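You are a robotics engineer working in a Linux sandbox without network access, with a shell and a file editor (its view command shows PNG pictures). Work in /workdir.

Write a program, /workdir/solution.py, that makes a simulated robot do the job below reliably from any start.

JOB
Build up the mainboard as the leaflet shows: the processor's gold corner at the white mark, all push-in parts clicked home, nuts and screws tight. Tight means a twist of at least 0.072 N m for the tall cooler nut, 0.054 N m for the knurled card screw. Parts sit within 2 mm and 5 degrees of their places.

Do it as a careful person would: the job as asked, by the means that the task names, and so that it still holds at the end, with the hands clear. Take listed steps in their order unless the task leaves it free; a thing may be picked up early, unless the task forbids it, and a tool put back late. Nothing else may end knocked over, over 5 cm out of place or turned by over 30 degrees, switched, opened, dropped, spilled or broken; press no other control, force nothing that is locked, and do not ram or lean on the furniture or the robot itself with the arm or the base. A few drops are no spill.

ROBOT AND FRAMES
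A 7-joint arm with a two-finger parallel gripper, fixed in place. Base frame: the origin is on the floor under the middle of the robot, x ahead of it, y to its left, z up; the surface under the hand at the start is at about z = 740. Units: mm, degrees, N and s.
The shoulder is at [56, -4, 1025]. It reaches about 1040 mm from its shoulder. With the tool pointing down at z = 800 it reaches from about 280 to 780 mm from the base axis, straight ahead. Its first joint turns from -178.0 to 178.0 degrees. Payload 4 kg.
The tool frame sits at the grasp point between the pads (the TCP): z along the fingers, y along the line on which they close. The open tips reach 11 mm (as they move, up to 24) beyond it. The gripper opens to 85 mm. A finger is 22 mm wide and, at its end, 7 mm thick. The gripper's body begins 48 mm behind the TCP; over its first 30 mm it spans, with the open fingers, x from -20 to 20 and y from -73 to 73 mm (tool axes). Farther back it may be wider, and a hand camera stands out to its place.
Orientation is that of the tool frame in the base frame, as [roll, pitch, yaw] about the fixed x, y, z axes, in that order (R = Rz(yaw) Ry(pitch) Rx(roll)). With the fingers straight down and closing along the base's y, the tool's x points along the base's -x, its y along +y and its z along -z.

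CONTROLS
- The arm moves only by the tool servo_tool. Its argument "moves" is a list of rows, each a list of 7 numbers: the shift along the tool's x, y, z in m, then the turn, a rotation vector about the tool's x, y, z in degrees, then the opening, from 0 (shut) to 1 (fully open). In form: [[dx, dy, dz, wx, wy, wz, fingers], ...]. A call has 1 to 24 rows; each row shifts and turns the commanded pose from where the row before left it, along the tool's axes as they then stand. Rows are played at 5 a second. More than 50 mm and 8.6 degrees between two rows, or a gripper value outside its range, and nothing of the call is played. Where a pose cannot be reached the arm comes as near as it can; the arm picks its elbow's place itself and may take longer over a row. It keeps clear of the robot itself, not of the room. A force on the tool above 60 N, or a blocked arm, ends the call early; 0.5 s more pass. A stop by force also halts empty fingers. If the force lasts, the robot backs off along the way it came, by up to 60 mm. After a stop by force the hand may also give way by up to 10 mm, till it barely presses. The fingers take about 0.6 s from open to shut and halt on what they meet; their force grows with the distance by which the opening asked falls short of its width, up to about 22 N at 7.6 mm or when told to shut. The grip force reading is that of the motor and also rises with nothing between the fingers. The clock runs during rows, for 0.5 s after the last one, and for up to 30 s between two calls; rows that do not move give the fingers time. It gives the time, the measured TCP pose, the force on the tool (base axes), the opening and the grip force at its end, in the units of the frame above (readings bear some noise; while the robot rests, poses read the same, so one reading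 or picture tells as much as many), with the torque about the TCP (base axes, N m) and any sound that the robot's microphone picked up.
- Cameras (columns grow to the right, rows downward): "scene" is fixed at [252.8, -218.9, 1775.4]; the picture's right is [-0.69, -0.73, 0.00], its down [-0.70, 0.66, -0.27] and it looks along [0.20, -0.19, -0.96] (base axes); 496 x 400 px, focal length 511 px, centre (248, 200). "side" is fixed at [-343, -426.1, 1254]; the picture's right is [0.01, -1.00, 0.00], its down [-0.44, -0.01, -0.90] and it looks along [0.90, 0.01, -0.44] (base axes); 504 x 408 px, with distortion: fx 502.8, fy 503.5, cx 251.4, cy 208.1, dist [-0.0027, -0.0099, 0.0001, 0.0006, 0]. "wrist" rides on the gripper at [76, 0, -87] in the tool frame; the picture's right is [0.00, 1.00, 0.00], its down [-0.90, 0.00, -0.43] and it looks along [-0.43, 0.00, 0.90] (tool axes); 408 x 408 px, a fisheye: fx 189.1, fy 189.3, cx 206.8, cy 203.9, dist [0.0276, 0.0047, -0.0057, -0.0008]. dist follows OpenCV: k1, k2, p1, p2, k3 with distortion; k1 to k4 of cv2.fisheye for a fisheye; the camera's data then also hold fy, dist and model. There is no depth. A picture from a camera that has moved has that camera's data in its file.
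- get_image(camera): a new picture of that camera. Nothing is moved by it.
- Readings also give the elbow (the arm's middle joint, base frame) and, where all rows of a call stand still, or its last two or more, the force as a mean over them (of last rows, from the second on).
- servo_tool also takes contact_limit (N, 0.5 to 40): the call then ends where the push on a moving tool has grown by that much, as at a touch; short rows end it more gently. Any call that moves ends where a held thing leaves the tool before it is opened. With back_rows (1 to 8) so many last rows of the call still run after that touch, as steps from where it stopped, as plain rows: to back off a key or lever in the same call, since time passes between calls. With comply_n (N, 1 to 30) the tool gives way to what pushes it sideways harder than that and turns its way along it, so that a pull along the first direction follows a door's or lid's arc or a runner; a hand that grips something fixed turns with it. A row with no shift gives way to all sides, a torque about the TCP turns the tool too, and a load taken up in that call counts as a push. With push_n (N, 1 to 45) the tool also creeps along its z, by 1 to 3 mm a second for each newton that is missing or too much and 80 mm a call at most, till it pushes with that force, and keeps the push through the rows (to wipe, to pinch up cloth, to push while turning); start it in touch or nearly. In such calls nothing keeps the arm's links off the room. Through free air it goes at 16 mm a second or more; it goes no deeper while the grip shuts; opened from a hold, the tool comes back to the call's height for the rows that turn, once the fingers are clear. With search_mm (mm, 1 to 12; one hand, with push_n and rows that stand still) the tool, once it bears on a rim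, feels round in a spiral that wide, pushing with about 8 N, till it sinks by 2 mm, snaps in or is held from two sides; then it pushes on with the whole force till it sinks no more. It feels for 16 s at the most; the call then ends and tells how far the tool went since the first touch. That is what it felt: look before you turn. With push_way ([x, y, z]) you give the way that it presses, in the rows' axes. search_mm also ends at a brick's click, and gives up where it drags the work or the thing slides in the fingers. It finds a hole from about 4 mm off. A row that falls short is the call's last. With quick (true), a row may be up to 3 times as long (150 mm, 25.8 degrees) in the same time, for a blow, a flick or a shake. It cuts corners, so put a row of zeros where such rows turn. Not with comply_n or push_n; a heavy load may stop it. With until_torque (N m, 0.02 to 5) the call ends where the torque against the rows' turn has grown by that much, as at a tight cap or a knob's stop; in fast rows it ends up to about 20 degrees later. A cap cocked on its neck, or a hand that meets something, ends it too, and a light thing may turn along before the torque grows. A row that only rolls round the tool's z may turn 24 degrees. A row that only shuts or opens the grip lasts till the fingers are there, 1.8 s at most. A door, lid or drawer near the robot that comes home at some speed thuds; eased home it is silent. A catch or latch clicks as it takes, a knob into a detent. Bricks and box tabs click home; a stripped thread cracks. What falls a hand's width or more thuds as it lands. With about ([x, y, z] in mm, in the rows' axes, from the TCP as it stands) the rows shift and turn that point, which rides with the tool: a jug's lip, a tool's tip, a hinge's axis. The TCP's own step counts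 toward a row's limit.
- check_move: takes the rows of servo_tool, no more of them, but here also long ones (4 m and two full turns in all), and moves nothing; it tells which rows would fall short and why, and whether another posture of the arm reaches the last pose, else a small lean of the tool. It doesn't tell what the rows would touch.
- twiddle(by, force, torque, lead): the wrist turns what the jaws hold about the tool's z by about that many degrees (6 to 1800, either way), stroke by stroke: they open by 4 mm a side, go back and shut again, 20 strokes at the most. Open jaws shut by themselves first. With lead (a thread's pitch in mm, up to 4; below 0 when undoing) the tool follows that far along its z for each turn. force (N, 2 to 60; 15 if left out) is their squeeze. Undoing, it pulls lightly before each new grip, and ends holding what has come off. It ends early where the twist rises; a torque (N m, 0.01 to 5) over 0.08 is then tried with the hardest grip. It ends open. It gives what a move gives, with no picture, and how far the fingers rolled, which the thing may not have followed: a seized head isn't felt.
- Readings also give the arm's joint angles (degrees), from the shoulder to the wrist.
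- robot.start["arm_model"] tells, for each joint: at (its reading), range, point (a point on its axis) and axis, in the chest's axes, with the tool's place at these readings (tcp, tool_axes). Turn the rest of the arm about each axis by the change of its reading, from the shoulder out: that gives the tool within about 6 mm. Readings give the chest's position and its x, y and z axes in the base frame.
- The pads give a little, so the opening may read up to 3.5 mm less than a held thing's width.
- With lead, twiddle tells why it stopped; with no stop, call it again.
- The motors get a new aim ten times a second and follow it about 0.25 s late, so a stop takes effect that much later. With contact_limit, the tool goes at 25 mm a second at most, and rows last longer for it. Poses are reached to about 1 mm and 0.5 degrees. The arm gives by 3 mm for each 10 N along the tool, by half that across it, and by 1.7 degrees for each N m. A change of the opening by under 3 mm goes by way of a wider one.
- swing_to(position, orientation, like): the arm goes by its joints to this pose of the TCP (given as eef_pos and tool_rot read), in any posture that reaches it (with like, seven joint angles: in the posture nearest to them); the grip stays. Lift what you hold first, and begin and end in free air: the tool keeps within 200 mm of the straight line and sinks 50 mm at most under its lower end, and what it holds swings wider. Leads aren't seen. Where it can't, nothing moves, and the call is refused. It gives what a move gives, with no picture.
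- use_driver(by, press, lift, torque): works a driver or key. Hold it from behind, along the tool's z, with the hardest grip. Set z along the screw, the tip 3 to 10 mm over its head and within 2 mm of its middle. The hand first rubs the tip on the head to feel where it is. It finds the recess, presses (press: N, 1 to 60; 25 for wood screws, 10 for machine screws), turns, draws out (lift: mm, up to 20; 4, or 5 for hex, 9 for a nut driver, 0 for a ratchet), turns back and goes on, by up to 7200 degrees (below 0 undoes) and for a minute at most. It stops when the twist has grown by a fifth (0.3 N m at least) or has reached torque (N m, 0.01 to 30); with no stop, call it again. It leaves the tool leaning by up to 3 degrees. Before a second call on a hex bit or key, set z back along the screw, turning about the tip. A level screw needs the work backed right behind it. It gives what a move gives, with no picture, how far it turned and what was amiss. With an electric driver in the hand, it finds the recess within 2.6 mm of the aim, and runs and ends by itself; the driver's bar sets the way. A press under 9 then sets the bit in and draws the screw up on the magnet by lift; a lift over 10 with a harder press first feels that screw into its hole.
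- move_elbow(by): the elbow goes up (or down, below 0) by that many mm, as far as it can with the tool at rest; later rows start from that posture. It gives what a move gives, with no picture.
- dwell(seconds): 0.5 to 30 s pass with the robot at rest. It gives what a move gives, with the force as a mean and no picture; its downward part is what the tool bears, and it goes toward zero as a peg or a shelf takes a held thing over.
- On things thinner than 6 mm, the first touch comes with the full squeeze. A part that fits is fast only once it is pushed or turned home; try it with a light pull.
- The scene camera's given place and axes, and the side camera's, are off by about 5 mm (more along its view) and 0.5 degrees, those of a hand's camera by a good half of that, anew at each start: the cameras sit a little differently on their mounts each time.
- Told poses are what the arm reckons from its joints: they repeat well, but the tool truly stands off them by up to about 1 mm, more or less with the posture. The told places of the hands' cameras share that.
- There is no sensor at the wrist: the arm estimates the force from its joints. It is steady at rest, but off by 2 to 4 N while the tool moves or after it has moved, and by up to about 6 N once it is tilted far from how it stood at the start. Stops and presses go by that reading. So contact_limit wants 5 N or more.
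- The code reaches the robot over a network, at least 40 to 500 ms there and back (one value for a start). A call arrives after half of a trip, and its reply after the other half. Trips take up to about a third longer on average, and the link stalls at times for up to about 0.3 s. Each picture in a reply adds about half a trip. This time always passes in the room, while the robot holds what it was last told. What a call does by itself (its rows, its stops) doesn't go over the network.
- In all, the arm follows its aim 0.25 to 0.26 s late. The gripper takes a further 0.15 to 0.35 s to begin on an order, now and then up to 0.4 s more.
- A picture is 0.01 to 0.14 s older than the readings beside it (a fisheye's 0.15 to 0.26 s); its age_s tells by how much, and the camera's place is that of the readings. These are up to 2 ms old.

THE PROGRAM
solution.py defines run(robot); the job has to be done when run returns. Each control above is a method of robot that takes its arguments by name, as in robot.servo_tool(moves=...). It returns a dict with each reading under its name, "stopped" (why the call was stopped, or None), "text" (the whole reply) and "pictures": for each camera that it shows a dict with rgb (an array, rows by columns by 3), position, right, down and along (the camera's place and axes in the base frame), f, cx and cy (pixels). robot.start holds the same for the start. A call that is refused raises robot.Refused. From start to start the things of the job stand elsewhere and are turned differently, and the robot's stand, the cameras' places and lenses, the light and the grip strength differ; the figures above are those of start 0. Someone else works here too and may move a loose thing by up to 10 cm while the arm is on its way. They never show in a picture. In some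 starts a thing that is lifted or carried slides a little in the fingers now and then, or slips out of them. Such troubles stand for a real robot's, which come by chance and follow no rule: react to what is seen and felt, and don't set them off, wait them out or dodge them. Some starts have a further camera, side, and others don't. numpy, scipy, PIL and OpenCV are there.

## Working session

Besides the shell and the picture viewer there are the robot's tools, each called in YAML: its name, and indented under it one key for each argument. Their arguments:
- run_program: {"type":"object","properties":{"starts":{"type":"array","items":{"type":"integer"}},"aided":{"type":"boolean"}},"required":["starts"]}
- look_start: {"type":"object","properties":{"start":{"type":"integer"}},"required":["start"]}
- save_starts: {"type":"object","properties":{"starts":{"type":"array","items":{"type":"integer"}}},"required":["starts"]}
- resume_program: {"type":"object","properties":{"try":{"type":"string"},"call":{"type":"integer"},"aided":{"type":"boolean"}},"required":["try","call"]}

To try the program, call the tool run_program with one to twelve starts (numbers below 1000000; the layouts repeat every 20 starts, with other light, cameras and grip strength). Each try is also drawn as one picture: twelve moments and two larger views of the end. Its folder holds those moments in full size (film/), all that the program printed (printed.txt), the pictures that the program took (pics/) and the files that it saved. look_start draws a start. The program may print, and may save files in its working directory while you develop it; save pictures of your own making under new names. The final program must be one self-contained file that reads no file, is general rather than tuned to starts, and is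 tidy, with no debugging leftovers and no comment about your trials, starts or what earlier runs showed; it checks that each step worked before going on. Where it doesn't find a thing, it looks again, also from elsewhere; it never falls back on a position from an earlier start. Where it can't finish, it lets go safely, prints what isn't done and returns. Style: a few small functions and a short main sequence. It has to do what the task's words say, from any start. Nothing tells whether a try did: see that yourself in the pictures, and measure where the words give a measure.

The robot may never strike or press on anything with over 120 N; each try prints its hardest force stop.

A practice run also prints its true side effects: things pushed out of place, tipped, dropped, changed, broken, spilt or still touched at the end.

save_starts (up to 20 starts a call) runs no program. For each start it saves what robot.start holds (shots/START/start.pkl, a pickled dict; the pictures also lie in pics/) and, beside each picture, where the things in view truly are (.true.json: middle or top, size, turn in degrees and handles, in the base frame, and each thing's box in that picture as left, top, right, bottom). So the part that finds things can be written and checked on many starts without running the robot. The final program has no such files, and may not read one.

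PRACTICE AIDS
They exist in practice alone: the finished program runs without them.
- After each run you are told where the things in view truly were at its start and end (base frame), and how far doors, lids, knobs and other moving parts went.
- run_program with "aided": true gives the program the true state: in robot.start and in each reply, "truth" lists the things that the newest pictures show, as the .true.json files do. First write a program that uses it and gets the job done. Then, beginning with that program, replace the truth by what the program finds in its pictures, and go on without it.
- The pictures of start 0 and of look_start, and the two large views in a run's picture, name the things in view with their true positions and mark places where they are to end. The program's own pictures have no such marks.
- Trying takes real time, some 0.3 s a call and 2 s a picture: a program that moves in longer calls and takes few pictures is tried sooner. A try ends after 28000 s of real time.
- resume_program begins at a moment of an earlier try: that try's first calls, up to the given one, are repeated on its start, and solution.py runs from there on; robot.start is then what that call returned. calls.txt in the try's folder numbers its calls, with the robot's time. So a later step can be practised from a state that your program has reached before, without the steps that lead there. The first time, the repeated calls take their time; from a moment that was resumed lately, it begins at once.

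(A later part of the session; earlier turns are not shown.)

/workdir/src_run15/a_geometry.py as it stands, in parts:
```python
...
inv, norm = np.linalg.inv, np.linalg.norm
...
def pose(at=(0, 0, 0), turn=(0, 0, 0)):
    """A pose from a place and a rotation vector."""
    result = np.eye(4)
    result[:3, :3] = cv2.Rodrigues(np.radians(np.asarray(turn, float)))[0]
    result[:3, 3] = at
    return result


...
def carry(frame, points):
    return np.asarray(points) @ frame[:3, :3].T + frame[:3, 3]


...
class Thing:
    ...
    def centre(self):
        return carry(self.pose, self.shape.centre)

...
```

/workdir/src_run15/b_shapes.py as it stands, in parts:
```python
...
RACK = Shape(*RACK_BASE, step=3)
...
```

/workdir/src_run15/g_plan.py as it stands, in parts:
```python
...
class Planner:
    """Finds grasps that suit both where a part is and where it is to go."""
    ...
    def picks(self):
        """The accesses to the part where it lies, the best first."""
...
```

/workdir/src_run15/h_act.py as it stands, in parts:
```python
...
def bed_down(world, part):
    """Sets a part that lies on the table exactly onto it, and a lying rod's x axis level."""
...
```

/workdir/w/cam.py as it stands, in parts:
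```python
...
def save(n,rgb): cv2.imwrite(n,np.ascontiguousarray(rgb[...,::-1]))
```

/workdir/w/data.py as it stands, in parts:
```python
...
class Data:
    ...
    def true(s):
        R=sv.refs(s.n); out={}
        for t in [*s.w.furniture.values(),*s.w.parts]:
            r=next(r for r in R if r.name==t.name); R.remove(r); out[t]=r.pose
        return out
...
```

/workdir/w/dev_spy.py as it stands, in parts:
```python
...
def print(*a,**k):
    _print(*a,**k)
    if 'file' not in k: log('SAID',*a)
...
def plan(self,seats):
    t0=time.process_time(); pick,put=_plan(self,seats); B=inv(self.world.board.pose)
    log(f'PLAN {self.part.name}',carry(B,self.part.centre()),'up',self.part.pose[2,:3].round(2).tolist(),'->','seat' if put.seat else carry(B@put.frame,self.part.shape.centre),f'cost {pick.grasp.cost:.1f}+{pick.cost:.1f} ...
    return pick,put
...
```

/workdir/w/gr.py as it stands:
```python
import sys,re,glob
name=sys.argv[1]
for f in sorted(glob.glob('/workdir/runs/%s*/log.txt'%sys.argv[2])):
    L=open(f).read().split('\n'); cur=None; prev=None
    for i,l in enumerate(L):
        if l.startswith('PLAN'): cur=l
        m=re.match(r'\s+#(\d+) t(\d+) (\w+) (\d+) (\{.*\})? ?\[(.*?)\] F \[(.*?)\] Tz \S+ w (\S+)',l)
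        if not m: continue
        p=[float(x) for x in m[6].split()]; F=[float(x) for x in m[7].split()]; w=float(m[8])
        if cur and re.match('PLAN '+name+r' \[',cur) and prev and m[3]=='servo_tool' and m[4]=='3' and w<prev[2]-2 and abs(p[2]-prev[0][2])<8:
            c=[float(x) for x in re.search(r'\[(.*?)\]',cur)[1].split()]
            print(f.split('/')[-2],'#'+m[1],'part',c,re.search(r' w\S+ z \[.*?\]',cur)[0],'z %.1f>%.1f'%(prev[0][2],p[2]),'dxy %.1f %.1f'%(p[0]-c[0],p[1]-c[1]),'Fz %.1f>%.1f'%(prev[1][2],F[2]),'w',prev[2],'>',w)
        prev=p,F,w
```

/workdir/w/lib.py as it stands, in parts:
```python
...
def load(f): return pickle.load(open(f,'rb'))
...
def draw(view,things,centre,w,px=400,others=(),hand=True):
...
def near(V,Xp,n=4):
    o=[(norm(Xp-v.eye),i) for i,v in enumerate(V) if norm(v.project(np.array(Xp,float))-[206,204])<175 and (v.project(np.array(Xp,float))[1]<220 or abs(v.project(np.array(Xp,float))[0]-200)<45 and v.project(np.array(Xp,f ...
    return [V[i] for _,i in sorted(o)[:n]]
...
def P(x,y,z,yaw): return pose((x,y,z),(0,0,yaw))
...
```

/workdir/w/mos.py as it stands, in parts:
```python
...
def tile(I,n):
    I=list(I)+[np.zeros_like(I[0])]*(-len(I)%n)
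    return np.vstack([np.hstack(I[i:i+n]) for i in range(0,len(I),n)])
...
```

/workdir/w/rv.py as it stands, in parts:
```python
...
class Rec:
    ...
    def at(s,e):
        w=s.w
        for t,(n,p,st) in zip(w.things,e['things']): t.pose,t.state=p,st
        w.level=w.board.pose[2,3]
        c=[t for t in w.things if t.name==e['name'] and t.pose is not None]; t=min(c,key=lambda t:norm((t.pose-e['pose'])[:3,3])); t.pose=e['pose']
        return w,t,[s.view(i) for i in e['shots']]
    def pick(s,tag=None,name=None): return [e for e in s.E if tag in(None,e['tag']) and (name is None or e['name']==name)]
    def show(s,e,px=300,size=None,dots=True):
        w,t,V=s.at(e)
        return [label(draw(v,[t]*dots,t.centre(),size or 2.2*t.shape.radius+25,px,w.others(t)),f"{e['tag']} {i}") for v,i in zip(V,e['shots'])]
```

```bash
cd /workdir; python3 - <<'E'
import json,glob
for f in sorted(glob.glob('shots/1/*.true.json')+glob.glob('shots/1/pics/*.true.json'))[:1]:
    d=json.load(open(f)); 
    for t in (d if isinstance(d,list) else d.get('things',d)): print(t)
E
```

```text
{'name': 'processor', 'centre': [105.0, -635.0, 763.0], 'size': [38.0, 38.0, 5.0], 'yaw': -130.0, 'tilt': 0, 'foot_top_z': [761.0, 766.0], 'box': [246, 338, 276, 364]}
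{'name': 'processor heat sink', 'centre': [373.0, -192.0, 757.0], 'size': [132.0, 55.0, 34.0], 'yaw': 28.0, 'tilt': 0, 'foot_top_z': [740.0, 774.0], 'box': [146, 162, 178, 200]}
{'name': 'coin cell', 'centre': [162.0, -578.0, 763.0], 'size': [20.0, 20.0, 3.0], 'yaw': -130.0, 'tilt': 0, 'foot_top_z': [761.0, 764.0], 'box': [245, 305, 257, 316]}
{'name': 'beeper', 'centre': [259.0, -530.0, 748.0], 'size': [12.0, 12.0, 15.0], 'yaw': -51.0, 'tilt': 71, 'foot_top_z': [739.0, 757.0], 'box': [254, 265, 262, 275]}
{'name': 'tall cooler nut', 'centre': [117.0, -409.0, 759.0], 'size': [16.0, 16.0, 38.0], 'yaw': -126.0, 'tilt': 0, 'foot_top_z': [740.0, 778.0], 'box': [151, 275, 161, 295]}
{'name': 'tall cooler nut', 'centre': [58.0, -452.0, 759.0], 'size': [16.0, 16.0, 38.0], 'yaw': -106.0, 'tilt': 0, 'foot_top_z': [740.0, 778.0], 'box': [146, 308, 157, 329]}
{'name': 'small cooler fan', 'centre': [587.0, -184.0, 747.0], 'size': [50.0, 50.0, 15.0], 'yaw': -135.0, 'tilt': 0, 'foot_top_z': [740.0, 755.0], 'box': [205, 131, 224, 147]}
{'name': 'square chipset heat sink', 'centre': [730.0, -325.0, 748.0], 'size': [35.0, 35.0, 17.0], 'yaw': -175.0, 'tilt': 0, 'foot_top_z': [740.0, 757.0], 'box': [281, 124, 299, 138]}
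{'name': 'long regulator heat sink', 'centre': [485.0, -107.0, 751.0], 'size': [70.0, 14.0, 22.0], 'yaw': 56.0, 'tilt': 0, 'foot_top_z': [740.0, 762.0], 'box': [160, 136, 174, 158]}
{'name': 'long memory card', 'centre': [208.0, -691.0, 763.0], 'size': [133.0, 4.0, 30.0], 'yaw': -138.0, 'tilt': 0, 'foot_top_z': [748.0, 778.0], 'box': [313, 286, 336, 361]}
{'name': 'long memory card', 'centre': [230.0, -715.0, 763.0], 'size': [133.0, 4.0, 30.0], 'yaw': -138.0, 'tilt': 0, 'foot_top_z': [748.0, 778.0], 'box': [331, 284, 356, 358]}
{'name': 'long memory card', 'centre': [251.0, -739.0, 763.0], 'size': [133.0, 4.0, 30.0], 'yaw': -138.0, 'tilt': 0, 'foot_top_z': [748.0, 778.0], 'box': [349, 282, 377, 356]}
{'name': 'graphics card', 'centre': [491.0, -342.0, 758.0], 'size': [18.0, 167.0, 74.0], 'yaw': -153.0, 'tilt': 92, 'foot_top_z': [746.0, 769.0], 'box': [207, 163, 283, 186]}
{'name': 'knurled card screw', 'centre': [196.0, -499.0, 751.0], 'size': [13.0, 13.0, 22.0], 'yaw': 49.0, 'tilt': 180, 'foot_top_z': [740.0, 762.0], 'box': [221, 278, 229, 289]}
{'name': 'network card', 'centre': [585.0, -247.0, 761.0], 'size': [18.0, 107.0, 74.0], 'yaw': 56.0, 'tilt': 89, 'foot_top_z': [746.0, 775.0], 'box': [221, 132, 249, 156]}
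{'name': 'knurled card screw', 'centre': [114.0, -570.0, 757.0], 'size': [13.0, 13.0, 22.0], 'yaw': -130.0, 'tilt': 0, 'foot_top_z': [746.0, 768.0], 'box': [226, 323, 234, 334]}
```

```bash
cd /workdir; for s in 81 82 92 95 98 99; do echo "=== $s"; grep -E "^(PLAN|SAID|DONE|found|entered|sits|held|confirm)|left the tool" runs/015_start$s/log.txt | grep -v "^confirm.*True" | grep -v "^held.*slide [01]\." | grep -v "^entered True"| sed 's/ cpu [0-9]*$//; s/out 0 \[\]//' | cut -c1-170 | awk '/^DONE/{printf "%s; ",$0; next} /^PLAN.*-> seat/{last=$0; next} /^SAID|left the|slide/{if(last)print "\n" last; last=""} {print}' | head -42; done
```

```text
=== 81

PLAN processor [324.1 -31.7  23.4] up [0.0, -0.0, 1.0] -> seat cost 0.0+0.8+2.9 w30.0 z [0.0, -0.0, -1.0] 
SAID the hand missed the processor; looking again
found processor [324.8 -36.4  22.7] [0.01, -0.01, 1.0] mark 43
sits processor True
DONE processor t626; PLAN beeper [141.1   2.5   6.6] up [-0.0, 1.0, -0.09] -> [167.3  19.3   7.3] cost 2.2+4.5+2.0 w12.0 z [-0.76, 0.09, -0.64] 
confirm beeper False q0.23 moved [0. 0. 0.] [0. 0. 0.]

PLAN processor [324.8 -36.4  22.7] up [0.01, -0.01, 1.0] -> seat cost 0.0+1.0+2.9 w30.0 z [0.01, -0.01, -1.0] 
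SAID the beeper did not stay where it was put; looking again
found beeper [169.2  18.3   7.3] [-0.0, -0.0, -1.0] mark 75
PLAN beeper [169.2  18.3   7.3] up [-0.0, -0.0, -1.0] -> [ 392.8 -183.6    6. ] cost 2.2+1.7+3.7 w12.0 z [0.71, 0.03, -0.71] 
PLAN beeper [ 392.6 -183.4    6.4] up [0.0, 1.0, -0.05] -> [ 368.4 -183.6    7.3] cost 2.2+2.4+2.0 w12.0 z [-0.47, 0.57, -0.67] 
held beeper slide 3.4 q0.48 [-0.9  0.1 -2.6] [-0.   7.9 -0. ]
DONE beeper t958; 
PLAN coin cell [243.8 -30.9  22.4] up [0.0, -0.0, 1.0] -> seat cost 0.0+0.4+2.3 w20.0 z [0.0, -0.0, -1.0] 
   #427 t981 servo_tool 13  [ -97.6 -105.7   63.5] F [-0.4 -0.6  0.5] Tz 0.02 w 0.0 j3 -3 stopped in row 13: the held thing left the tool; the commanded pose is now the m
SAID the part slipped out of the hand; looking again
found coin cell [56.7 26.7 21.1] [0.0, 0.0, 1.0] mark 35
SAID there is no way to grasp the coin cell; looking again
found coin cell [ 117.8 -122.9    2.4] [0.0, -0.0, 1.0] mark 33
SAID there is no way to grasp the coin cell; looking again
found coin cell [ 120.7 -123.9    0.8] [0.0, -0.0, 1.0] mark 47
SAID there is no way to grasp the coin cell; looking again
found coin cell [ 119.3 -124.     0.2] [0.0, -0.0, 1.0] mark 60
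SAID there is no way to grasp the coin cell; looking again
found coin cell [ 120.3 -123.9    0.6] [0.0, -0.0, 1.0] mark 35
SAID there is no way to grasp the coin cell; looking again
found coin cell [ 114.1 -123.9    0.7] [0.0, -0.0, 1.0] mark 28
SAID there is no way to grasp the coin cell; looking again
found coin cell [ 126.9 -123.9    1.5] [0.0, -0.0, 1.0] mark 38
SAID Stopped: there is no way to grasp the coin cell. Not done: coin cell, regulator sink, chipset sink, memory card, memory card, memory card, processor sink, nut, nut, 
SAID t2530
=== 82
PLAN graphics card [-35.1  33.4  30.8] up [0.05, -1.0, -0.02] -> [ 282.6 -210.4    7.8] cost 0.0+1.1+0.3 w64.5 z [0.06, 0.01, -1.0] 
sits processor True
DONE processor t422; DONE beeper t463; DONE coin cell t499; 
PLAN regulator sink [-175.9 -187.4   11.5] up [0.01, -0.01, 1.0] -> seat cost 0.6+0.3+0.5 w14.0 z [-0.17, -0.13, -0.98] 
   #241 t529 servo_tool 20  [39.5 69.9 84.3] F [-0.5 -1.2 -0.2] Tz -0.2 w 0.0 j3 -18 stopped in row 20: the held thing left the tool; the commanded pose is now the measur
SAID the part slipped out of the hand; looking again
found regulator sink [-13.2  -0.4  23.7] [-0.11, -0.96, 0.26] mark 266

PLAN regulator sink [-13.2  -0.4  23.7] up [-0.11, -0.96, 0.26] -> seat cost 4.0+2.6+0.3 w70.0 z [0.5, 0.05, -0.86] 
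held regulator sink slide 2.0 q0.67 [-0.   0.1  0.4] [-0.3  5.2  0.5]
SAID the regulator sink did not go home; looking again
found regulator sink [52.2 79.5 23.5] [0.0, -0.05, 1.0] mark 261

PLAN regulator sink [52.2 79.5 23.5] up [0.0, -0.05, 1.0] -> seat cost 0.0+0.5+0.5 w14.0 z [0.0, -0.05, -1.0] 
SAID the regulator sink did not go home; looking again
found regulator sink [51.5 80.6 24.5] [0.0, -0.06, 1.0] mark 223

PLAN regulator sink [51.5 80.6 24.5] up [0.0, -0.06, 1.0] -> seat cost 0.0+0.6+0.5 w14.0 z [-0.0, 0.06, -1.0] 
SAID the regulator sink did not go home; looking again
found regulator sink [52.5 80.  24. ] [0.0, 0.02, 1.0] mark 225

PLAN regulator sink [52.5 80.  24. ] up [0.0, 0.02, 1.0] -> seat cost 0.0+0.5+0.5 w14.0 z [-0.0, -0.02, -1.0] 
SAID the regulator sink did not go home; looking again
found regulator sink [52.6 80.9 24.5] [0.0, -0.06, 1.0] mark 227

PLAN regulator sink [52.6 80.9 24.5] up [0.0, -0.06, 1.0] -> seat cost 0.0+0.7+0.5 w14.0 z [-0.0, 0.06, -1.0] 
SAID the regulator sink did not go home; looking again
found regulator sink [52.3 80.6 24.4] [-0.01, -0.05, 1.0] mark 231

PLAN regulator sink [52.3 80.6 24.4] up [-0.01, -0.05, 1.0] -> seat cost 0.0+0.6+0.5 w14.0 z [0.01, 0.05, -1.0] 
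SAID the regulator sink did not go home; looking again
found regulator sink [51.4 80.9 24.6] [0.0, -0.06, 1.0] mark 262

PLAN regulator sink [51.4 80.9 24.6] up [0.0, -0.06, 1.0] -> seat cost 0.0+0.7+0.5 w14.0 z [-0.0, 0.06, -1.0] 
SAID Stopped: the regulator sink did not go home. Not done: regulator sink, chipset sink, memory card, memory card, memory card, processor sink, nut, nut, fan, network ca
SAID t1347
=== 92
PLAN graphics card [27.8 11.6 38.9] up [-0.02, -0.63, 0.78] -> [ 444.2 -211.2    7.7] cost 8.7+4.5+0.3 w53.3 z [0.47, 0.48, -0.74] 

PLAN processor [337.6 -30.7  23.3] up [-0.0, 0.0, 1.0] -> seat cost 0.0+0.8+14.9 w30.0 z [-0.0, 0.0, -1.0] out 0 ['graphics card']
   #162 t326 swing_to 0  [ 408.7 -211.6   59.6] F [-2.  -0.8  2.5] Tz -0.12 w 0.0 j3 5 stopped: the held thing left the tool; the commanded pose is now the measured one
SAID the part slipped out of the hand; looking again
found graphics card [ 428.8 -180.     8.1] [0.03, -1.0, -0.01] mark 291
PLAN graphics card [ 428.8 -180.     8.5] up [0.03, -1.0, -0.01] -> [ 458.8 -211.2    7.7] cost 0.0+0.3+0.3 w64.5 z [-0.03, 0.0, -1.0] 
entered False
entered False
sits processor True
DONE processor t520; DONE beeper t556; DONE coin cell t585; 
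PLAN coin cell [258.2 -18.9  22.5] up [0.0, -0.0, 1.0] -> seat cost 0.0+0.4+2.3 w20.0 z [0.0, -0.0, -1.0] 
SAID there is no place to put the regulator sink down; looking again
found regulator sink [ -83.1 -182.3   10.3] [0.0, 0.01, 1.0] mark 259
DONE regulator sink t652; DONE chipset sink t695; DONE memory card t723; DONE memory card t753; DONE memory card t782; sits processor sink True
DONE processor sink t836; DONE nut t1070; DONE nut t1283; DONE fan t1312; PLAN network card [-274.2  121.3   13.2] up [0.06, 0.99, 0.12] -> [-327.4 -211.8    8.2] cost 1.0+0.4+1.6 w16.1 z [0.13, 0.0, -0.99] 
DONE network card t1389; DONE graphics card t1436; DONE screw t1650; DONE screw t1867; 
PLAN screw [281.2 -62.4  17.4] up [-0.0, 0.0, 1.0] -> seat cost 0.0+0.4+0.4 w12.8 z [-0.0, 0.0, -1.0] out 1 []
SAID t1869
=== 95
sits processor True
DONE processor t405; DONE beeper t438; PLAN graphics card [-103.5 -120.6   13.8] up [0.09, -1.0, -0.0] -> [-274.2 -211.5    7.7] cost 1.5+0.8+0.4 w64.5 z [-0.05, 0.08, -1.0] 
entered False
entered False
DONE coin cell t590; 
PLAN regulator sink [  80.3 -168.7   11.1] up [-0.0, 0.01, 1.0] -> seat cost 0.0+0.3+0.5 w14.0 z [0.0, -0.01, -1.0] 
   #306 t612 servo_tool 8  [52.2 80.6 69.8] F [-0.4  0.5  0.6] Tz 0.02 w 0.0 j3 6 stopped in row 8: the held thing left the tool; the commanded pose is now the measured o
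SAID the part slipped out of the hand; looking again
found regulator sink [ 57.  -10.4  25.5] [0.03, 1.0, -0.03] mark 93
PLAN regulator sink [ 57.  -10.4  25.5] up [0.03, 1.0, -0.03] -> [ 429.2 -157.5    7. ] cost 3.0+1.0+0.4 w22.0 z [-0.03, -0.02, -1.0] 
SAID the hand missed the regulator sink; looking again
found regulator sink [59.5 -7.  25.8] [-0.02, -1.0, 0.04] mark 78
SAID there is no place to put the regulator sink down; looking again
found regulator sink [59.1 -7.3 25.7] [-0.0, -1.0, 0.03] mark 65
SAID there is no place to put the regulator sink down; looking again
found regulator sink [59.7 -7.3 25.8] [-0.03, -1.0, 0.04] mark 64
SAID there is no place to put the regulator sink down; looking again
found regulator sink [ 59.1 -14.8  25.7] [-0.05, -1.0, 0.02] mark 72
SAID there is no place to put the regulator sink down; looking again
found regulator sink [58.4 -6.9 26.5] [-0.01, -1.0, 0.01] mark 67
SAID there is no place to put the regulator sink down; looking again
found regulator sink [58.9 -7.3 25.6] [0.01, -1.0, 0.0] mark 66
SAID Stopped: there is no place to put the regulator sink down. Not done: regulator sink, chipset sink, memory card, memory card, memory card, processor sink, nut, nut, f
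SAID t1000
=== 98

PLAN processor [300.1 -35.5  24.2] up [-0.0, 0.0, 1.0] -> seat cost 0.0+0.8+2.9 w30.0 z [-0.0, 0.0, -1.0] 
SAID the hand missed the processor; looking again
found processor [300.2 -38.1  22.9] [0.0, -0.01, 1.0] mark 18
confirm processor False q0.14 moved [0. 0. 0.] [-0. -0. -0.]
sits processor True
DONE processor t571; DONE beeper t606; DONE coin cell t636; PLAN regulator sink [-115.4 -181.8    9.6] up [0.06, 1.0, -0.03] -> [ 432.  -136.2    6.9] cost 4.0+0.3+0.4 w22.0 z [0.09, -0.27, -0.96] 
confirm regulator sink False q0.13 moved [0. 0. 0.] [-0.  0.  0.]

PLAN coin cell [220.2 -27.5  23.2] up [0.0, -0.0, 1.0] -> seat cost 0.0+0.4+2.4 w20.0 z [-0.0, -0.0, -1.0] 
SAID the regulator sink is not where it was; looking again
found regulator sink [-113.9 -179.     9.7] [0.0, -0.01, 1.0] mark 113
DONE regulator sink t717; DONE chipset sink t751; DONE memory card t804; DONE memory card t839; DONE memory card t892; sits processor sink True
DONE processor sink t936; DONE nut t1177; DONE nut t1400; PLAN graphics card [-343.5  -15.9   15.8] up [-0.09, 1.0, 0.02] -> [ 244.  -211.8    8. ] cost 0.0+0.3+0.4 w49.0 z [0.05, -0.08, -1.0] 

PLAN fan [-324.9 -117.4    7.6] up [-0.0, -0.0, 1.0] -> seat cost 0.0+12.4+0.4 w49.4 z [-0.0, -0.0, -1.0] out 0 ['graphics card']
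SAID the hand missed the graphics card; looking again
found graphics card [-346.4  -16.2   15.9] [-0.09, 1.0, 0.03] mark 96
PLAN graphics card [-346.4  -16.2   15.4] up [-0.09, 1.0, 0.03] -> [ 267.2 -211.9    8. ] cost 1.7+0.3+0.4 w49.0 z [0.06, -0.07, -1.0] 
SAID the hand missed the graphics card; looking again
found graphics card [-349.7  -16.3   16. ] [-0.09, 1.0, 0.04] mark 95
PLAN graphics card [-349.7  -16.3   15.6] up [-0.09, 1.0, 0.04] -> [ 241.1 -211.8    8. ] cost 0.0+2.8+0.5 w49.0 z [0.06, -0.07, -1.0] 
SAID the hand missed the graphics card; looking again
found graphics card [-353.9  -17.9   15.6] [-0.08, 1.0, 0.03] mark 87
PLAN graphics card [-353.9  -17.9   15.2] up [-0.08, 1.0, 0.03] -> [-307.1 -211.4    8. ] cost 3.3+0.5+2.3 w49.0 z [0.05, -0.07, -1.0] 
confirm graphics card False q0.25 moved [0. 0. 0.] [-0.  0.  0.]
SAID the hand missed the graphics card; looking again
found graphics card [-358.   -18.6   15.6] [-0.09, 1.0, 0.04] mark 84
PLAN graphics card [-358.   -18.6   15.8] up [-0.09, 1.0, 0.04] -> [ 244.3 -211.8    8. ] cost 4.0+0.4+0.5 w64.0 z [0.06, -0.07, -1.0] 
DONE fan t1728; PLAN network card [-164.9  143.    13.9] up [0.02, 0.99, 0.1] -> [-231.1 -185.9    8.1] cost 5.7+3.5+0.5 w54.5 z [-0.19, 0.28, -0.94] 

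PLAN fan [-324.9 -117.4    7.6] up [-0.0, -0.0, 1.0] -> seat cost 0.0+0.4+0.4 w49.4 z [-0.0, -0.0, -1.0] 
held network card slide 7.3 q0.24 [2.  0.9 3.3] [ 0.  -5.9  0.9]
PLAN network card [-229.4 -185.7    8.3] up [0.02, 1.0, 0.0] -> [-300.9 -211.4    8.1] cost 1.0+1.3+2.5 w16.1 z [0.0, 0.02, -1.0] 
DONE network card t1884; DONE graphics card t1928; DONE screw t2151; DONE screw t2374; 
PLAN screw [245.  -70.1  18.2] up [-0.0, 0.0, 1.0] -> seat cost 0.0+0.4+0.4 w12.8 z [-0.0, 0.0, -1.0] out 1 []
SAID t2376
=== 99
PLAN network card [28.8 33.4 47. ] up [-0.09, 0.01, 1.0] -> [ 455.5 -211.3    4.3] cost 0.0+0.3+0.6 w1.6 z [-0.08, -0.04, -1.0] 
confirm network card False q0.05 moved [0. 0. 0.] [-0. -0.  0.]

PLAN processor [346.2 -53.5  23.7] up [0.0, 0.01, 1.0] -> seat cost 0.0+0.8+14.9 w30.0 z [0.0, 0.01, -1.0] out 0 ['network card']
SAID the network card is not where it was; looking again
found network card [43.5 12.4 26.8] [0.05, 1.0, 0.04] mark 94
PLAN network card [43.5 12.4 26.8] up [0.05, 1.0, 0.04] -> [ 457.5 -211.3    8.1] cost 1.0+0.3+0.3 w16.1 z [0.06, 0.0, -1.0] 

PLAN processor [346.2 -53.5  23.7] up [0.0, 0.01, 1.0] -> seat cost 0.0+0.8+2.9 w30.0 z [0.0, 0.01, -1.0] 
SAID the hand missed the processor; looking again
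found processor [344.7 -69.5  22.3] [-0.32, 0.04, 0.94] mark 13
entered False
entered False
entered False
sits processor False

PLAN processor [200.1  43.    2.6] up [-0.01, -0.0, 1.0] -> seat cost 0.0+0.8+2.9 w30.0 z [-0.01, 0.0, -1.0] 
SAID the processor did not go home; looking again
found processor [52.4 27.8 19.4] [-0.03, -0.01, 1.0] mark 90

PLAN processor [52.4 27.8 19.4] up [-0.03, -0.01, 1.0] -> seat cost 0.0+1.7+2.9 w30.0 z [0.01, -0.03, -1.0] 
SAID the hand missed the processor; looking again
found processor [51.7 27.9 19.4] [-0.02, 0.01, 1.0] mark 96

PLAN processor [51.7 27.9 19.4] up [-0.02, 0.01, 1.0] -> seat cost 0.0+2.0+2.9 w30.0 z [-0.01, -0.02, -1.0] 
SAID the hand missed the processor; looking again
found processor [51.9 28.5 19.3] [-0.03, -0.01, 1.0] mark 101

PLAN processor [51.9 28.5 19.3] up [-0.03, -0.01, 1.0] -> seat cost 0.0+4.9+2.9 w30.0 z [0.01, -0.03, -1.0] 
SAID the hand missed the processor; looking again
found processor [51.8 28.2 19. ] [-0.04, 0.02, 1.0] mark 92

PLAN processor [51.8 28.2 19. ] up [-0.04, 0.02, 1.0] -> seat cost 0.0+6.4+2.9 w30.0 z [-0.02, -0.04, -1.0] 
SAID the hand missed the processor; looking again
found processor [51.7 28.3 19.4] [-0.03, 0.02, 1.0] mark 97

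PLAN processor [51.7 28.3 19.4] up [-0.03, 0.02, 1.0] -> seat cost 0.0+7.1+2.9 w30.0 z [-0.02, -0.03, -1.0] 
SAID the hand missed the processor; looking again
found processor [52.1 28.2 19.1] [-0.05, 0.01, 1.0] mark 91

PLAN processor [52.1 28.2 19.1] up [-0.05, 0.01, 1.0] -> seat cost 0.0+9.0+2.9 w30.0 z [-0.01, -0.05, -1.0] 
SAID Stopped: the hand missed the processor. Not done: processor, beeper, coin cell, regulator sink, chipset sink, memory card, memory card, memory card, processor sink, 
```

```bash
cd /workdir/w; export OMP_NUM_THREADS=1 OPENBLAS_NUM_THREADS=1; cat > t1.py <<'E'
from rv import *
ims=[]
R=Rec('start82'); E=R.pick('again','regulator sink')
for e in E[:2]:
    w,t,V=R.at(e); print([ (x['centre'],x['yaw'],x['tilt']) for x in R.d['shots'][e['shots'][-1]][2] if 'regul' in x['name']])
    ims+=R.show(e,300,100,dots=False)[-2:]
R=Rec('start98'); e=R.pick('again','graphics card')[0]; ims+=R.show(e,300,190)[-2:]
R=Rec('start90'); e=R.pick('sits','processor')[0]; ims+=R.show(e,300,70); print([ x for x in R.d['shots'][e['shots'][-1]][2] if x['name']=='processor'])
R=Rec('start81'); e=R.pick('again','coin cell')[0]; w,t,V=R.at(e)
tr=[ x for s in e['shots'] for x in R.d['shots'][s][2] if 'coin' in x['name']][0]; print(tr,carry(inv(w.board.pose),tr['centre']))
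ims+=[draw(v,[],tr['centre'],100,300) for v in near(V,tr['centre'],2)]
R=Rec('start95'); e=R.pick('again','regulator sink')[0]; ims+=R.show(e,300,110)[-2:];print([ (x['centre'],x['yaw'],x['tilt']) for x in R.d['shots'][e['shots'][-1]][2] if 'regul' in x['name']])
save('t.png',tile(ims,4))
E
python3 t1.py; python3 gr.py "graphics card" 015_start98; python3 gr.py "regulator sink" 015_start95
```

```text
[([331.0, -383.0, 764.0], 152.0, 105)]
[([341.0, -486.0, 764.0], 45.0, 180)]
015_start98 #512 part [-343.5, -15.9, 15.8]  w49.0 z [0.05, -0.08, -1.0] z 36.3>36.3 dxy 11.0 -26.6 Fz 0.7>0.8 w 61.7 > 38.4
015_start98 #541 part [-346.4, -16.2, 15.4]  w49.0 z [0.06, -0.07, -1.0] z 37.4>37.7 dxy 16.0 -45.8 Fz 0.1>-0.1 w 61.2 > 38.4
015_start98 #569 part [-349.7, -16.3, 15.6]  w49.0 z [0.06, -0.07, -1.0] z 35.4>35.9 dxy 10.3 -27.6 Fz -0.3>1.4 w 61.2 > 37.9
015_start98 #598 part [-353.9, -17.9, 15.2]  w49.0 z [0.05, -0.07, -1.0] z 37.6>39.0 dxy 20.7 -65.4 Fz 1.6>2.6 w 61.2 > 37.9
015_start98 #627 part [-358.0, -18.6, 15.8]  w64.0 z [0.06, -0.07, -1.0] z 21.3>21.2 dxy -15.5 69.3 Fz 0.7>0.6 w 76.3 > 63.6
015_start98 #761 part [244.7, -212.1, 9.0]  w1.6 z [0.01, 1.0, -0.01] z 1.9>2.3 dxy -4.3 -40.1 Fz 4.8>7.2 w 13.9 > 1.7
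015_start95 #304 part [80.3, -168.7, 11.1]  w14.0 z [0.0, -0.01, -1.0] z 32.5>32.8 dxy -0.2 -0.2 Fz 0.9>1.3 w 25.9 > 14.0
015_start95 #340 part [57.0, -10.4, 25.5]  w22.0 z [-0.03, -0.02, -1.0] z 45.9>46.1 dxy 1.2 0.1 Fz 0.5>0.9 w 33.5 > 14.0Traceback (most recent call last):
  File "/workdir/w/t1.py", line 8, in <module>
    R=Rec('start90'); e=R.pick('sits','processor')[0]; ims+=R.show(e,300,70); print([ x for x in R.d['shots'][e['shots'][-1]][2] if x['name']=='processor'])
  File "/workdir/w/rv.py", line 6, in __init__
    s.dir=glob.glob(f'/workdir/runs/*{run}')[-1]; s.d=load(s.dir+'/rec.pkl'); s.E=s.d['events']
                                                      ~~~~^^^^^^^^^^^^^^^^^^
  File "/workdir/w/lib.py", line 7, in load
    def load(f): return pickle.load(open(f,'rb'))
                                    ~~~~^^^^^^^^
FileNotFoundError: [Errno 2] No such file or directory: '/workdir/runs/015_start90/rec.pkl'
```

View /workdir/w/t.png

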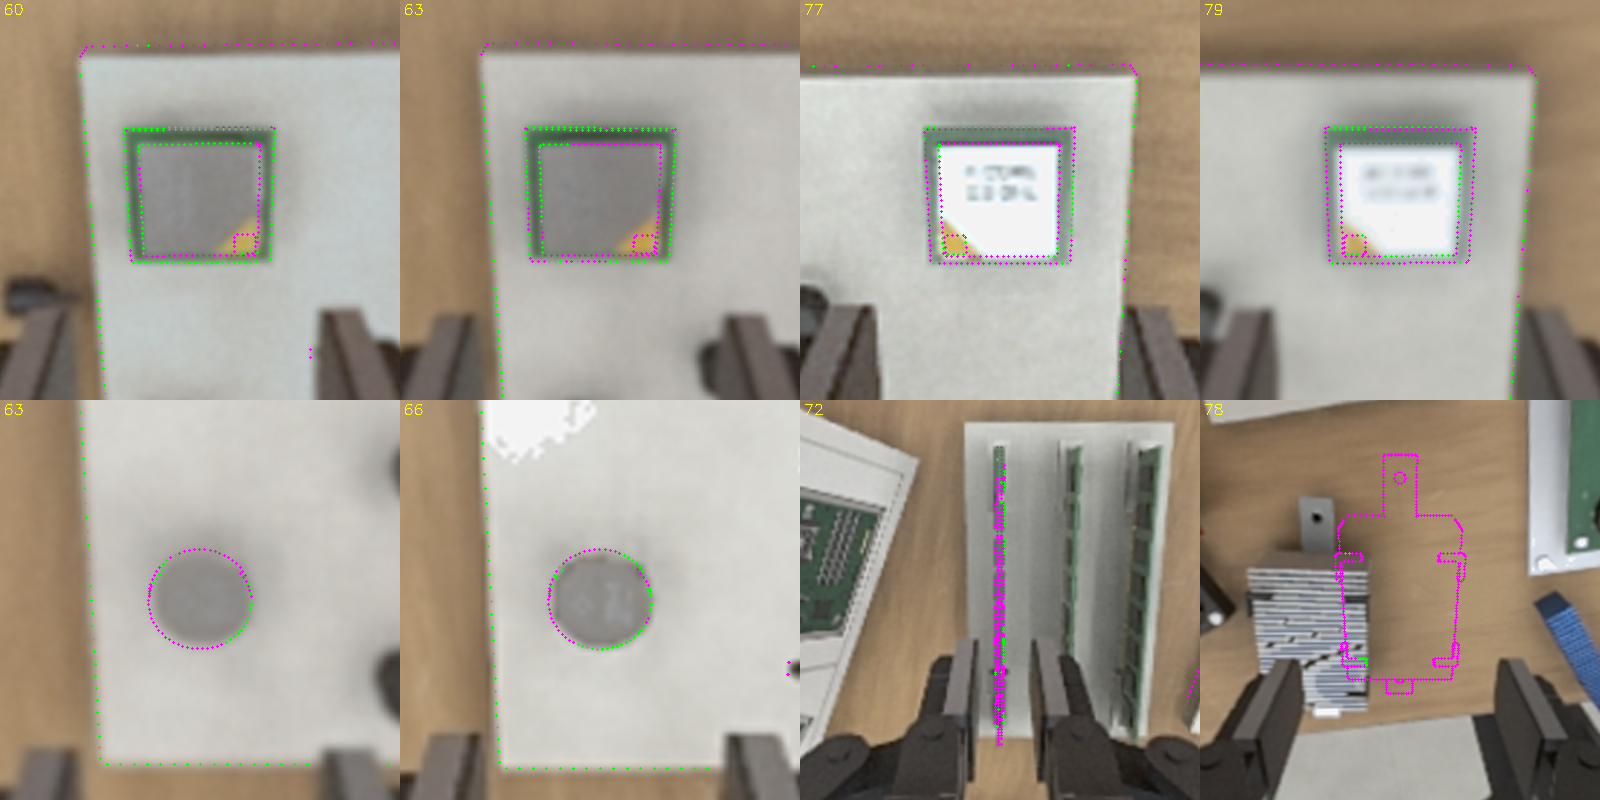

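```bash
cd /workdir/w; export OMP_NUM_THREADS=1 OPENBLAS_NUM_THREADS=1; sed -i "s/Rec('start90')/Rec('start99')/" t1.py; python3 t1.py
```

```text
[([331.0, -383.0, 764.0], 152.0, 105)]
[([341.0, -486.0, 764.0], 45.0, 180)]
[{'name': 'processor', 'centre': [446.0, -378.0, 759.0], 'size': [38.0, 38.0, 5.0], 'yaw': -45.0, 'tilt': 0, 'foot_top_z': [756.0, 761.0]}]
{'name': 'coin cell', 'centre': [343.0, -276.0, 761.0], 'size': [20.0, 20.0, 3.0], 'yaw': -133.0, 'tilt': 90, 'foot_top_z': [749.0, 773.0]} [ -97.2  -117.     21.17]
[([307.0, -529.0, 762.0], -143.0, 0)]
```

View /workdir/w/t.png

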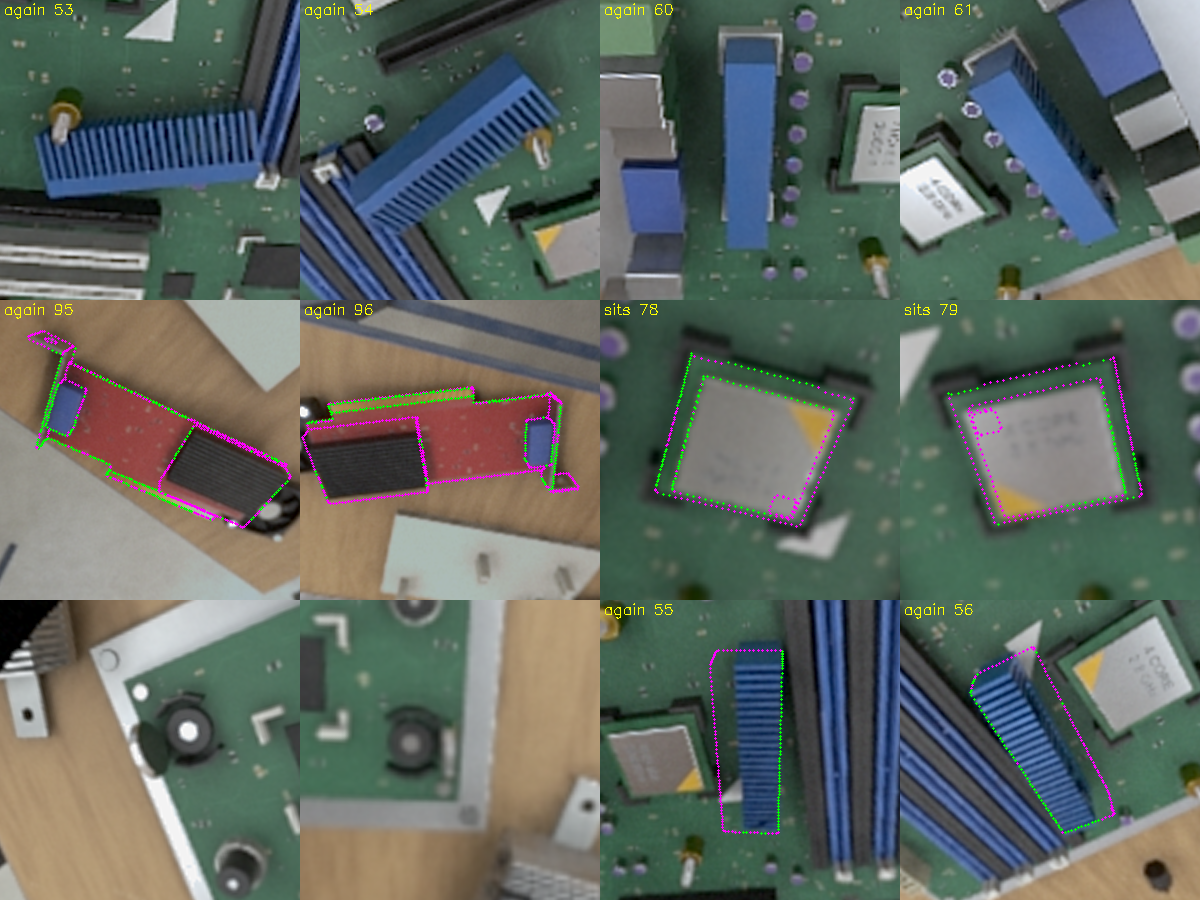

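```bash
cd /workdir; for s in 92 95 99; do echo == $s; grep -B9 -A1 "^entered False" runs/015_start$s/log.txt | grep -v "dwell\|picture\|^--" | cut -c1-230 | head -17; done; grep -A4 -h "^INSTALL proc.* seat" runs/015_start{81,82,95,98}/log.txt | grep -v "sink\|dwell" | cut -c1-150 | grep -A1 INSTALL | grep -v "^--"
```

```text
== 92
   #228 t430 servo_tool 1 {'contact_limit': 8} [52.7 30.8 46.8] F [-1.2 -0.4  0.3] Tz -0.16 w 30.8 j3 -7 
   #230 t433 servo_tool 1  [51.5 29.6 48.1] F [ 1.3  0.8 -0.1] Tz -0.16 w 30.8 j3 -7 
INSTALL processor seat tool at [52.3 30.2 42.5] z [-0.0, -0.07, -1.0]
   #231 t434 servo_tool 1 {'contact_limit': 6} [52.  29.8 44.6] F [-0.9 -0.1 -0.1] Tz -0.21 w 30.8 j3 -7 stopped in row 1: contact
   #232 t448 servo_tool 6 {'push_n': 8, 'search_mm': 4} [54.  18.6 44.3] F [ 0.8 -4.3  8.1] Tz -0.04 w 30.8 j3 -7 the tool went since the first touch: [-8.9, 6.4, 1.3]
   #234 t450 servo_tool 1  [53.5 18.  44.5] F [ 1.4 -0.6  4.6] Tz -0.12 w 30.8 j3 -7 
   #235 t452 servo_tool 1 {'contact_limit': 15} [53.8 15.7 61.5] F [-2.2 -0.3  0. ] Tz -0.22 w 30.8 j3 -7 
entered False
   #236 t453 servo_tool 3  [51.4 30.6 63.8] F [ 1.2 -0.8  0.7] Tz 0.04 w 30.8 j3 -7 
   #239 t456 servo_tool 1 {'contact_limit': 8} [52.6 30.1 46. ] F [ 0.3 -0.8  1.3] Tz 0.03 w 30.8 j3 -6 
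   #241 t458 servo_tool 1  [52.4 29.9 47.2] F [ 0.  -0.1  1. ] Tz -0.09 w 30.8 j3 -6 
INSTALL processor seat tool at [52.4 29.9 42.1] z [-0.0, -0.08, -1.0]
   #242 t459 servo_tool 1 {'contact_limit': 6} [52.6 29.6 43.4] F [-0.4 -0.2  0.7] Tz -0.1 w 30.8 j3 -6 stopped in row 1: contact
   #243 t476 servo_tool 6 {'push_n': 8, 'search_mm': 4} [51.3 22.  44. ] F [-0.4 -2.   8.7] Tz -0.13 w 30.8 j3 -6 the tool went since the first touch: [-4.4, 6.2, 0.8]
   #245 t478 servo_tool 1  [51.4 21.7 44. ] F [-0.5 -1.1  5.7] Tz -0.13 w 30.8 j3 -6 
   #246 t479 servo_tool 1 {'contact_limit': 15} [49.6 20.2 61.3] F [ 0.4  0.9 -0.3] Tz -0.13 w 30.8 j3 -6 
entered False
== 95
   #254 t514 servo_tool 1 {'contact_limit': 8} [ -97.4 -104.9   43.5] F [-0.8  1.   0.9] Tz 0.14 w 20.0 j3 28 
   #256 t516 servo_tool 1  [ -96.9 -103.9   45.2] F [-1.3  1.2  1. ] Tz 0.1 w 20.0 j3 27 
INSTALL coin cell seat tool at [ -97.4 -104.2   38.5] z [0.0, 0.0, -1.0]
   #257 t518 servo_tool 1 {'contact_limit': 6} [ -97.3 -103.8   40.3] F [-0.7  1.2  1. ] Tz 0.08 w 20.0 j3 27 stopped in row 1: contact
   #258 t524 servo_tool 6 {'push_n': 10, 'search_mm': 4} [-105.6 -104.2   40.4] F [-2.6  0.8  7.7] Tz 0.04 w 20.0 j3 27 the tool went since the first touch: [5.8, 6.1, 0.1]
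   #260 t526 servo_tool 1  [-105.6 -104.3   40.9] F [-0.4 -2.   2. ] Tz 0.06 w 20.0 j3 27 
   #261 t528 servo_tool 1 {'contact_limit': 15} [-105.3 -105.3   59.1] F [-1.3  0.5  0.9] Tz 0.08 w 20.0 j3 28 
entered False
   #262 t528 servo_tool 1  [-106.  -105.7   70.9] F [-0.8  1.3 -0.7] Tz 0.04 w 20.0 j3 29 
   #267 t535 servo_tool 1 {'contact_limit': 8} [ -94.4 -103.5   44.7] F [-0.4  0.3  0.3] Tz 0.18 w 20.0 j3 -2 
   #269 t537 servo_tool 1  [ -95.8 -104.6   44. ] F [0.  0.1 1.7] Tz 0.26 w 20.0 j3 -2 
INSTALL coin cell seat tool at [ -94.8 -104.    38.5] z [-0.08, -0.0, -1.0]
   #270 t538 servo_tool 1 {'contact_limit': 6} [ -95.1 -104.2   42. ] F [-0.2  0.3  1.8] Tz 0.12 w 20.0 j3 -1 stopped in row 1: contact
   #271 t555 servo_tool 6 {'push_n': 10, 'search_mm': 4} [ -94.1 -103.9   40.5] F [ 2.1 -0.4  6.8] Tz -0.05 w 20.0 j3 0 the tool went since the first touch: [-0.8, -0.3, -0.2]
   #273 t557 servo_tool 1  [ -93.7 -103.7   40.5] F [ 2.8 -0.6  2.9] Tz -0.04 w 20.0 j3 0 
   #274 t559 servo_tool 1 {'contact_limit': 15} [ -93.5 -106.7   58.3] F [-1.3  0.3  0.9] Tz -0.09 w 20.0 j3 0 
entered False
== 99
held processor slide 0.8 q0.23 [-0.4  0.2 -0.2] [ 0.   1.4 -0.1]
   #294 t648 servo_tool 1 {'contact_limit': 8} [51.3 28.4 47.6] F [0.6 1.5 1.2] Tz -0.13 w 31.3 j3 -0 
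   #296 t650 servo_tool 1  [50.8 27.3 46.3] F [0.  0.7 0.2] Tz -0.22 w 31.3 j3 0 
INSTALL processor seat tool at [51.1 27.9 42. ] z [0.02, 0.0, -1.0]
   #297 t652 servo_tool 1 {'contact_limit': 6} [51.4 27.8 43.3] F [-0.6 -0.2  1.8] Tz -0.22 w 31.3 j3 0 stopped in row 1: contact
   #298 t658 servo_tool 6 {'push_n': 8, 'search_mm': 4} [51.9 27.2 43.7] F [0.6 0.  1.2] Tz -0.11 w 31.3 j3 -0 the tool went since the first touch: [-0.7, 0.1, 0.5] | stopped in row 6: it sank and bears again, or is held from two 
   #300 t661 servo_tool 1 {'contact_limit': 15} [51.6 27.1 63.8] F [ 0.  -0.1  0.1] Tz -0.13 w 30.8 j3 -1 
entered False
   #301 t662 servo_tool 3  [50.6 27.6 63.6] F [ 0.   1.3 -0.3] Tz -0.17 w 30.8 j3 -0 
held processor slide 0.3 q0.23 [ 0.2  0.1 -0.1] [-0.   0.4 -0. ]
   #304 t666 servo_tool 1 {'contact_limit': 8} [50.4 27.8 47. ] F [-0.4 -0.6 -0.2] Tz 0.17 w 30.8 j3 -0 
   #306 t668 servo_tool 1  [52.3 28.1 46.2] F [-0.1  0.2  0.1] Tz 0.06 w 30.8 j3 -0 
INSTALL processor seat tool at [51.  27.8 41.9] z [0.03, 0.0, -1.0]
   #307 t670 servo_tool 1 {'contact_limit': 6} [51.8 28.  43.2] F [-0.2  1.4  1. ] Tz -0.14 w 30.8 j3 -0 stopped in row 1: contact
   #308 t676 servo_tool 6 {'push_n': 8, 'search_mm': 4} [52.  26.6 43.1] F [ 0.3 -0.3  1. ] Tz -0.01 w 30.8 j3 -0 the tool went since the first touch: [-0.9, 0.9, 0.0] | stopped in row 6: it sank and bears again, or is held from t
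   #310 t679 servo_tool 1 {'contact_limit': 15} [52.2 26.2 63.4] F [ 1.4  0.3 -0.8] Tz 0.05 w 30.8 j3 -0 
entered False
INSTALL processor seat tool at [51.7 28.5 41.6] z [0.0, -0.01, -1.0]
   #254 t604 servo_tool 1 {'contact_limit': 6} [51.8 28.3 42.4] F [-1.2 -0.6  1.6] Tz 0.11 w 31.3 j3 -4 stopped in row 1: contact
INSTALL processor seat tool at [52.  28.5 42.6] z [0.0, -0.04, -1.0]
   #172 t406 servo_tool 1 {'contact_limit': 6} [52.2 28.3 43.4] F [ 0.2 -0.3  1.6] Tz -0.08 w 30.8 j3 -22 stopped in row 1: contact
INSTALL processor seat tool at [53.6 28.1 42.8] z [-0.06, 0.0, -1.0]
   #178 t369 servo_tool 1 {'contact_limit': 6} [53.7 28.4 44.1] F [-1.7  2.2  1.2] Tz 0.02 w 30.8 j3 1 stopped in row 1: contact
INSTALL processor seat tool at [51.6 29.1 42.6] z [0.0, -0.01, -1.0]
   #246 t555 servo_tool 1 {'contact_limit': 6} [51.7 28.5 43.1] F [ 0.5 -1.   1.8] Tz 0.09 w 30.7 j3 -4 stopped in row 1: contact
```

```bash
cd /workdir/w; export OMP_NUM_THREADS=1 OPENBLAS_NUM_THREADS=1; cat pl.py; cat > t2.py <<'E'
from rv import *
for run,tag in(('start92','stock'),('start95','again')):
    R=Rec(run); e=R.pick(tag)[0 if tag=='stock' else 1]
    w=R.w
    for t,(n,p,st) in zip(w.things,e['things']): t.pose,t.state=p,st
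    w.level=w.board.pose[2,3]; w.furniture['rack'].shape=RACK
    part=[p for p in w.parts if p.name=='regulator sink'][0]; bed_down(w,part); print(carry(inv(w.board.pose),part.centre()),part.pose[2])
    pl=Planner(w,part); P=pl.picks(); print(len(P),[(round(p.grasp.cost,1),round(p.cost,1),p.grasp.width,(inv(w.board.pose)@p.tool)[:3,2].round(2).tolist(),[b.name for b in p.blockers],len(p.out)) for p in P[:6]])
    try: print(pl.plan(w.board.pose@pose((52,80,12.8)))[1].seat)
    except Trouble as t: print(t)
E
python3 t2.py
```

```text
from sv import *
from multiprocessing import Pool
def mkworld(n):
    w,V=calsv(n); R=refs(n)
    for t in [*w.furniture.values(),*w.parts]:
        r=next(r for r in R if r.name==t.name); R.remove(r); t.pose=r.pose
        if t.shape.rod.all(): t.pose=t.pose@spin(Z,np.degrees(np.arctan2(-t.pose[2,0],t.pose[2,1])))
    w.furniture['rack'].shape=RACK
    for k in ('memory card','processor','coin cell'):
        for t,h in zip([t for t in w.parts if t.name==k],homes(w,PART[k])): t.pose=h; t.state='home'
    return w
def sim(w,part,seats,log,chain=()):
    for k in range(7):
        bed_down(w,part); t0=time.time(); pick,put=Planner(w,part,chain).plan(seats); dt=time.time()-t0
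        bl=pick.blockers+put.blockers+(shut_in(w,part,seats) if put.seat else [])
        if bl:
            log.append(f'[{part.name[:4]} blocked by {bl[0].name[:4]}]'); sim(w,bl[0],None,log,(*chain,part)); continue
        seat=put.seat; part.pose=put.frame; c=pick.cost+put.cost+pick.grasp.cost
        if not seat or c>7 or dt>5:
            log.append(f"{part.name[:4]}{'>seat' if seat else '>%d,%d'%tuple(carry(inv(w.board.pose),part.centre())[:2])} c{pick.cost:.0f}+{put.cost:.0f}+{pick.grasp.cost:.0f}"+(f' t{dt:.0f}' if dt>2 else '')+(' slide' if pick.out else ''))
        part.state='seated' if seat else 'loose'
        if seat or seats is None: return
    raise Trouble('loop '+part.name)
def why(w,part,frame=None,seat=False):
    import collections
    pl=Planner(w,part); C=collections.Counter(); frame=part.pose if frame is None else frame; O=pl.obstacles
    def worst(g): g=np.where(pl.movable,9,g); k=g.argmin(); return O.owner[k].name+str(k-list(O.owner).index(O.owner[k])),g[k]
    for g in part.kind.grasps:
        tool=w.arm.eased(frame@g.tool,7)[0]
        if tool[2,2]>.2: continue
        closed=Thing('',hand(round(g.width)),tool); op=Thing('',hand(round(min(g.width+6,85))),tool)
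        if w.arm.posture(tool)[0] is None: r='reach'
        elif worst(O.gaps(closed))[1]<-.3: r='closed '+worst(O.gaps(closed))[0]
        elif pl.access(frame,g,seat=seat): r='OK'
        elif pl.access(frame,g,trapped=True): r='trapped'
        elif Obstacles([part.at(frame)]).room(op,-40*tool[:3,2])<1: r='self'
        elif worst(O.gaps(op,-40*tool[:3,2]))[1]<-.3: r='open '+worst(O.gaps(op,-40*tool[:3,2]))[0]
        else: r='other'
        C[r]+=1
    return dict(C)
def go(n):
    w=mkworld(n); log=[]; t0=time.time()
    for kind in PARTS:
        for part,(x,y,z,yaw) in zip([p for p in w.parts if p.kind is kind],kind.seats):
            seat=w.board.pose@P(x,y,z,yaw)
            try: sim(w,part,seat,log)
            except Trouble as e: log.append('!!!'+str(e)+str(part.pose[2,:3].round(1))+str({k:v for k,v in why(w,part).items() if k[:2]!='cl' or 'table' in k})); part.pose=seat; part.state='seated'
    return f'{n} ({time.time()-t0:.0f}s): '+'; '.join(log)
if __name__=='__main__':
    with Pool(2) as p:
        for r in p.imap(go,[int(a) for a in sys.argv[1:]] or range(20)): print(r,flush=True)
[ -84.29 -185.47    7.99] [  0.01  -1.    -0.05 748.39]
18 [(np.float64(4.0), np.float64(0.4), np.float64(70.00000000000001), [-0.07, -0.28, -0.96], [], 0), (4.0, np.float64(0.4), np.float64(70.00000000000001), [-0.07, -0.28, -0.96], [], 0), (4.0, np.float64(0.4), np.float64(21.999999999999996), [0.34, -0.02, -0.94], [], 0), (np.float64(4.0), np.float64(0.4), np.float64(21.999999999999996), [0.34, -0.02, -0.94], [], 0), (np.float64(4.0), np.float64(0.6), np.float64(21.999999999999996), [-0.33, 0.13, -0.94], [], 0), (4.0, np.float64(0.6), np.float64(21.999999999999996), [-0.33, 0.13, -0.94], [], 0)]
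there is no place to put the regulator sink down
[59.48 -7.03 25.77] [ -0.02  -1.     0.04 764.76]
25 [(3.0, np.float64(0.4), np.float64(70.00000000000001), [-0.01, 0.04, -1.0], [], 0), (3.0, np.float64(0.4), np.float64(70.00000000000001), [-0.01, 0.04, -1.0], [], 0), (3.0, np.float64(0.6), np.float64(21.999999999999996), [-0.01, 0.04, -1.0], [], 0), (3.0, np.float64(0.6), np.float64(21.999999999999996), [-0.01, 0.04, -1.0], [], 0), (3.0, np.float64(0.8), np.float64(21.999999999999996), [-0.01, 0.04, -1.0], [], 0), (3.0, np.float64(0.8), np.float64(21.999999999999996), [-0.01, 0.04, -1.0], [], 0)]
there is no place to put the regulator sink down
```

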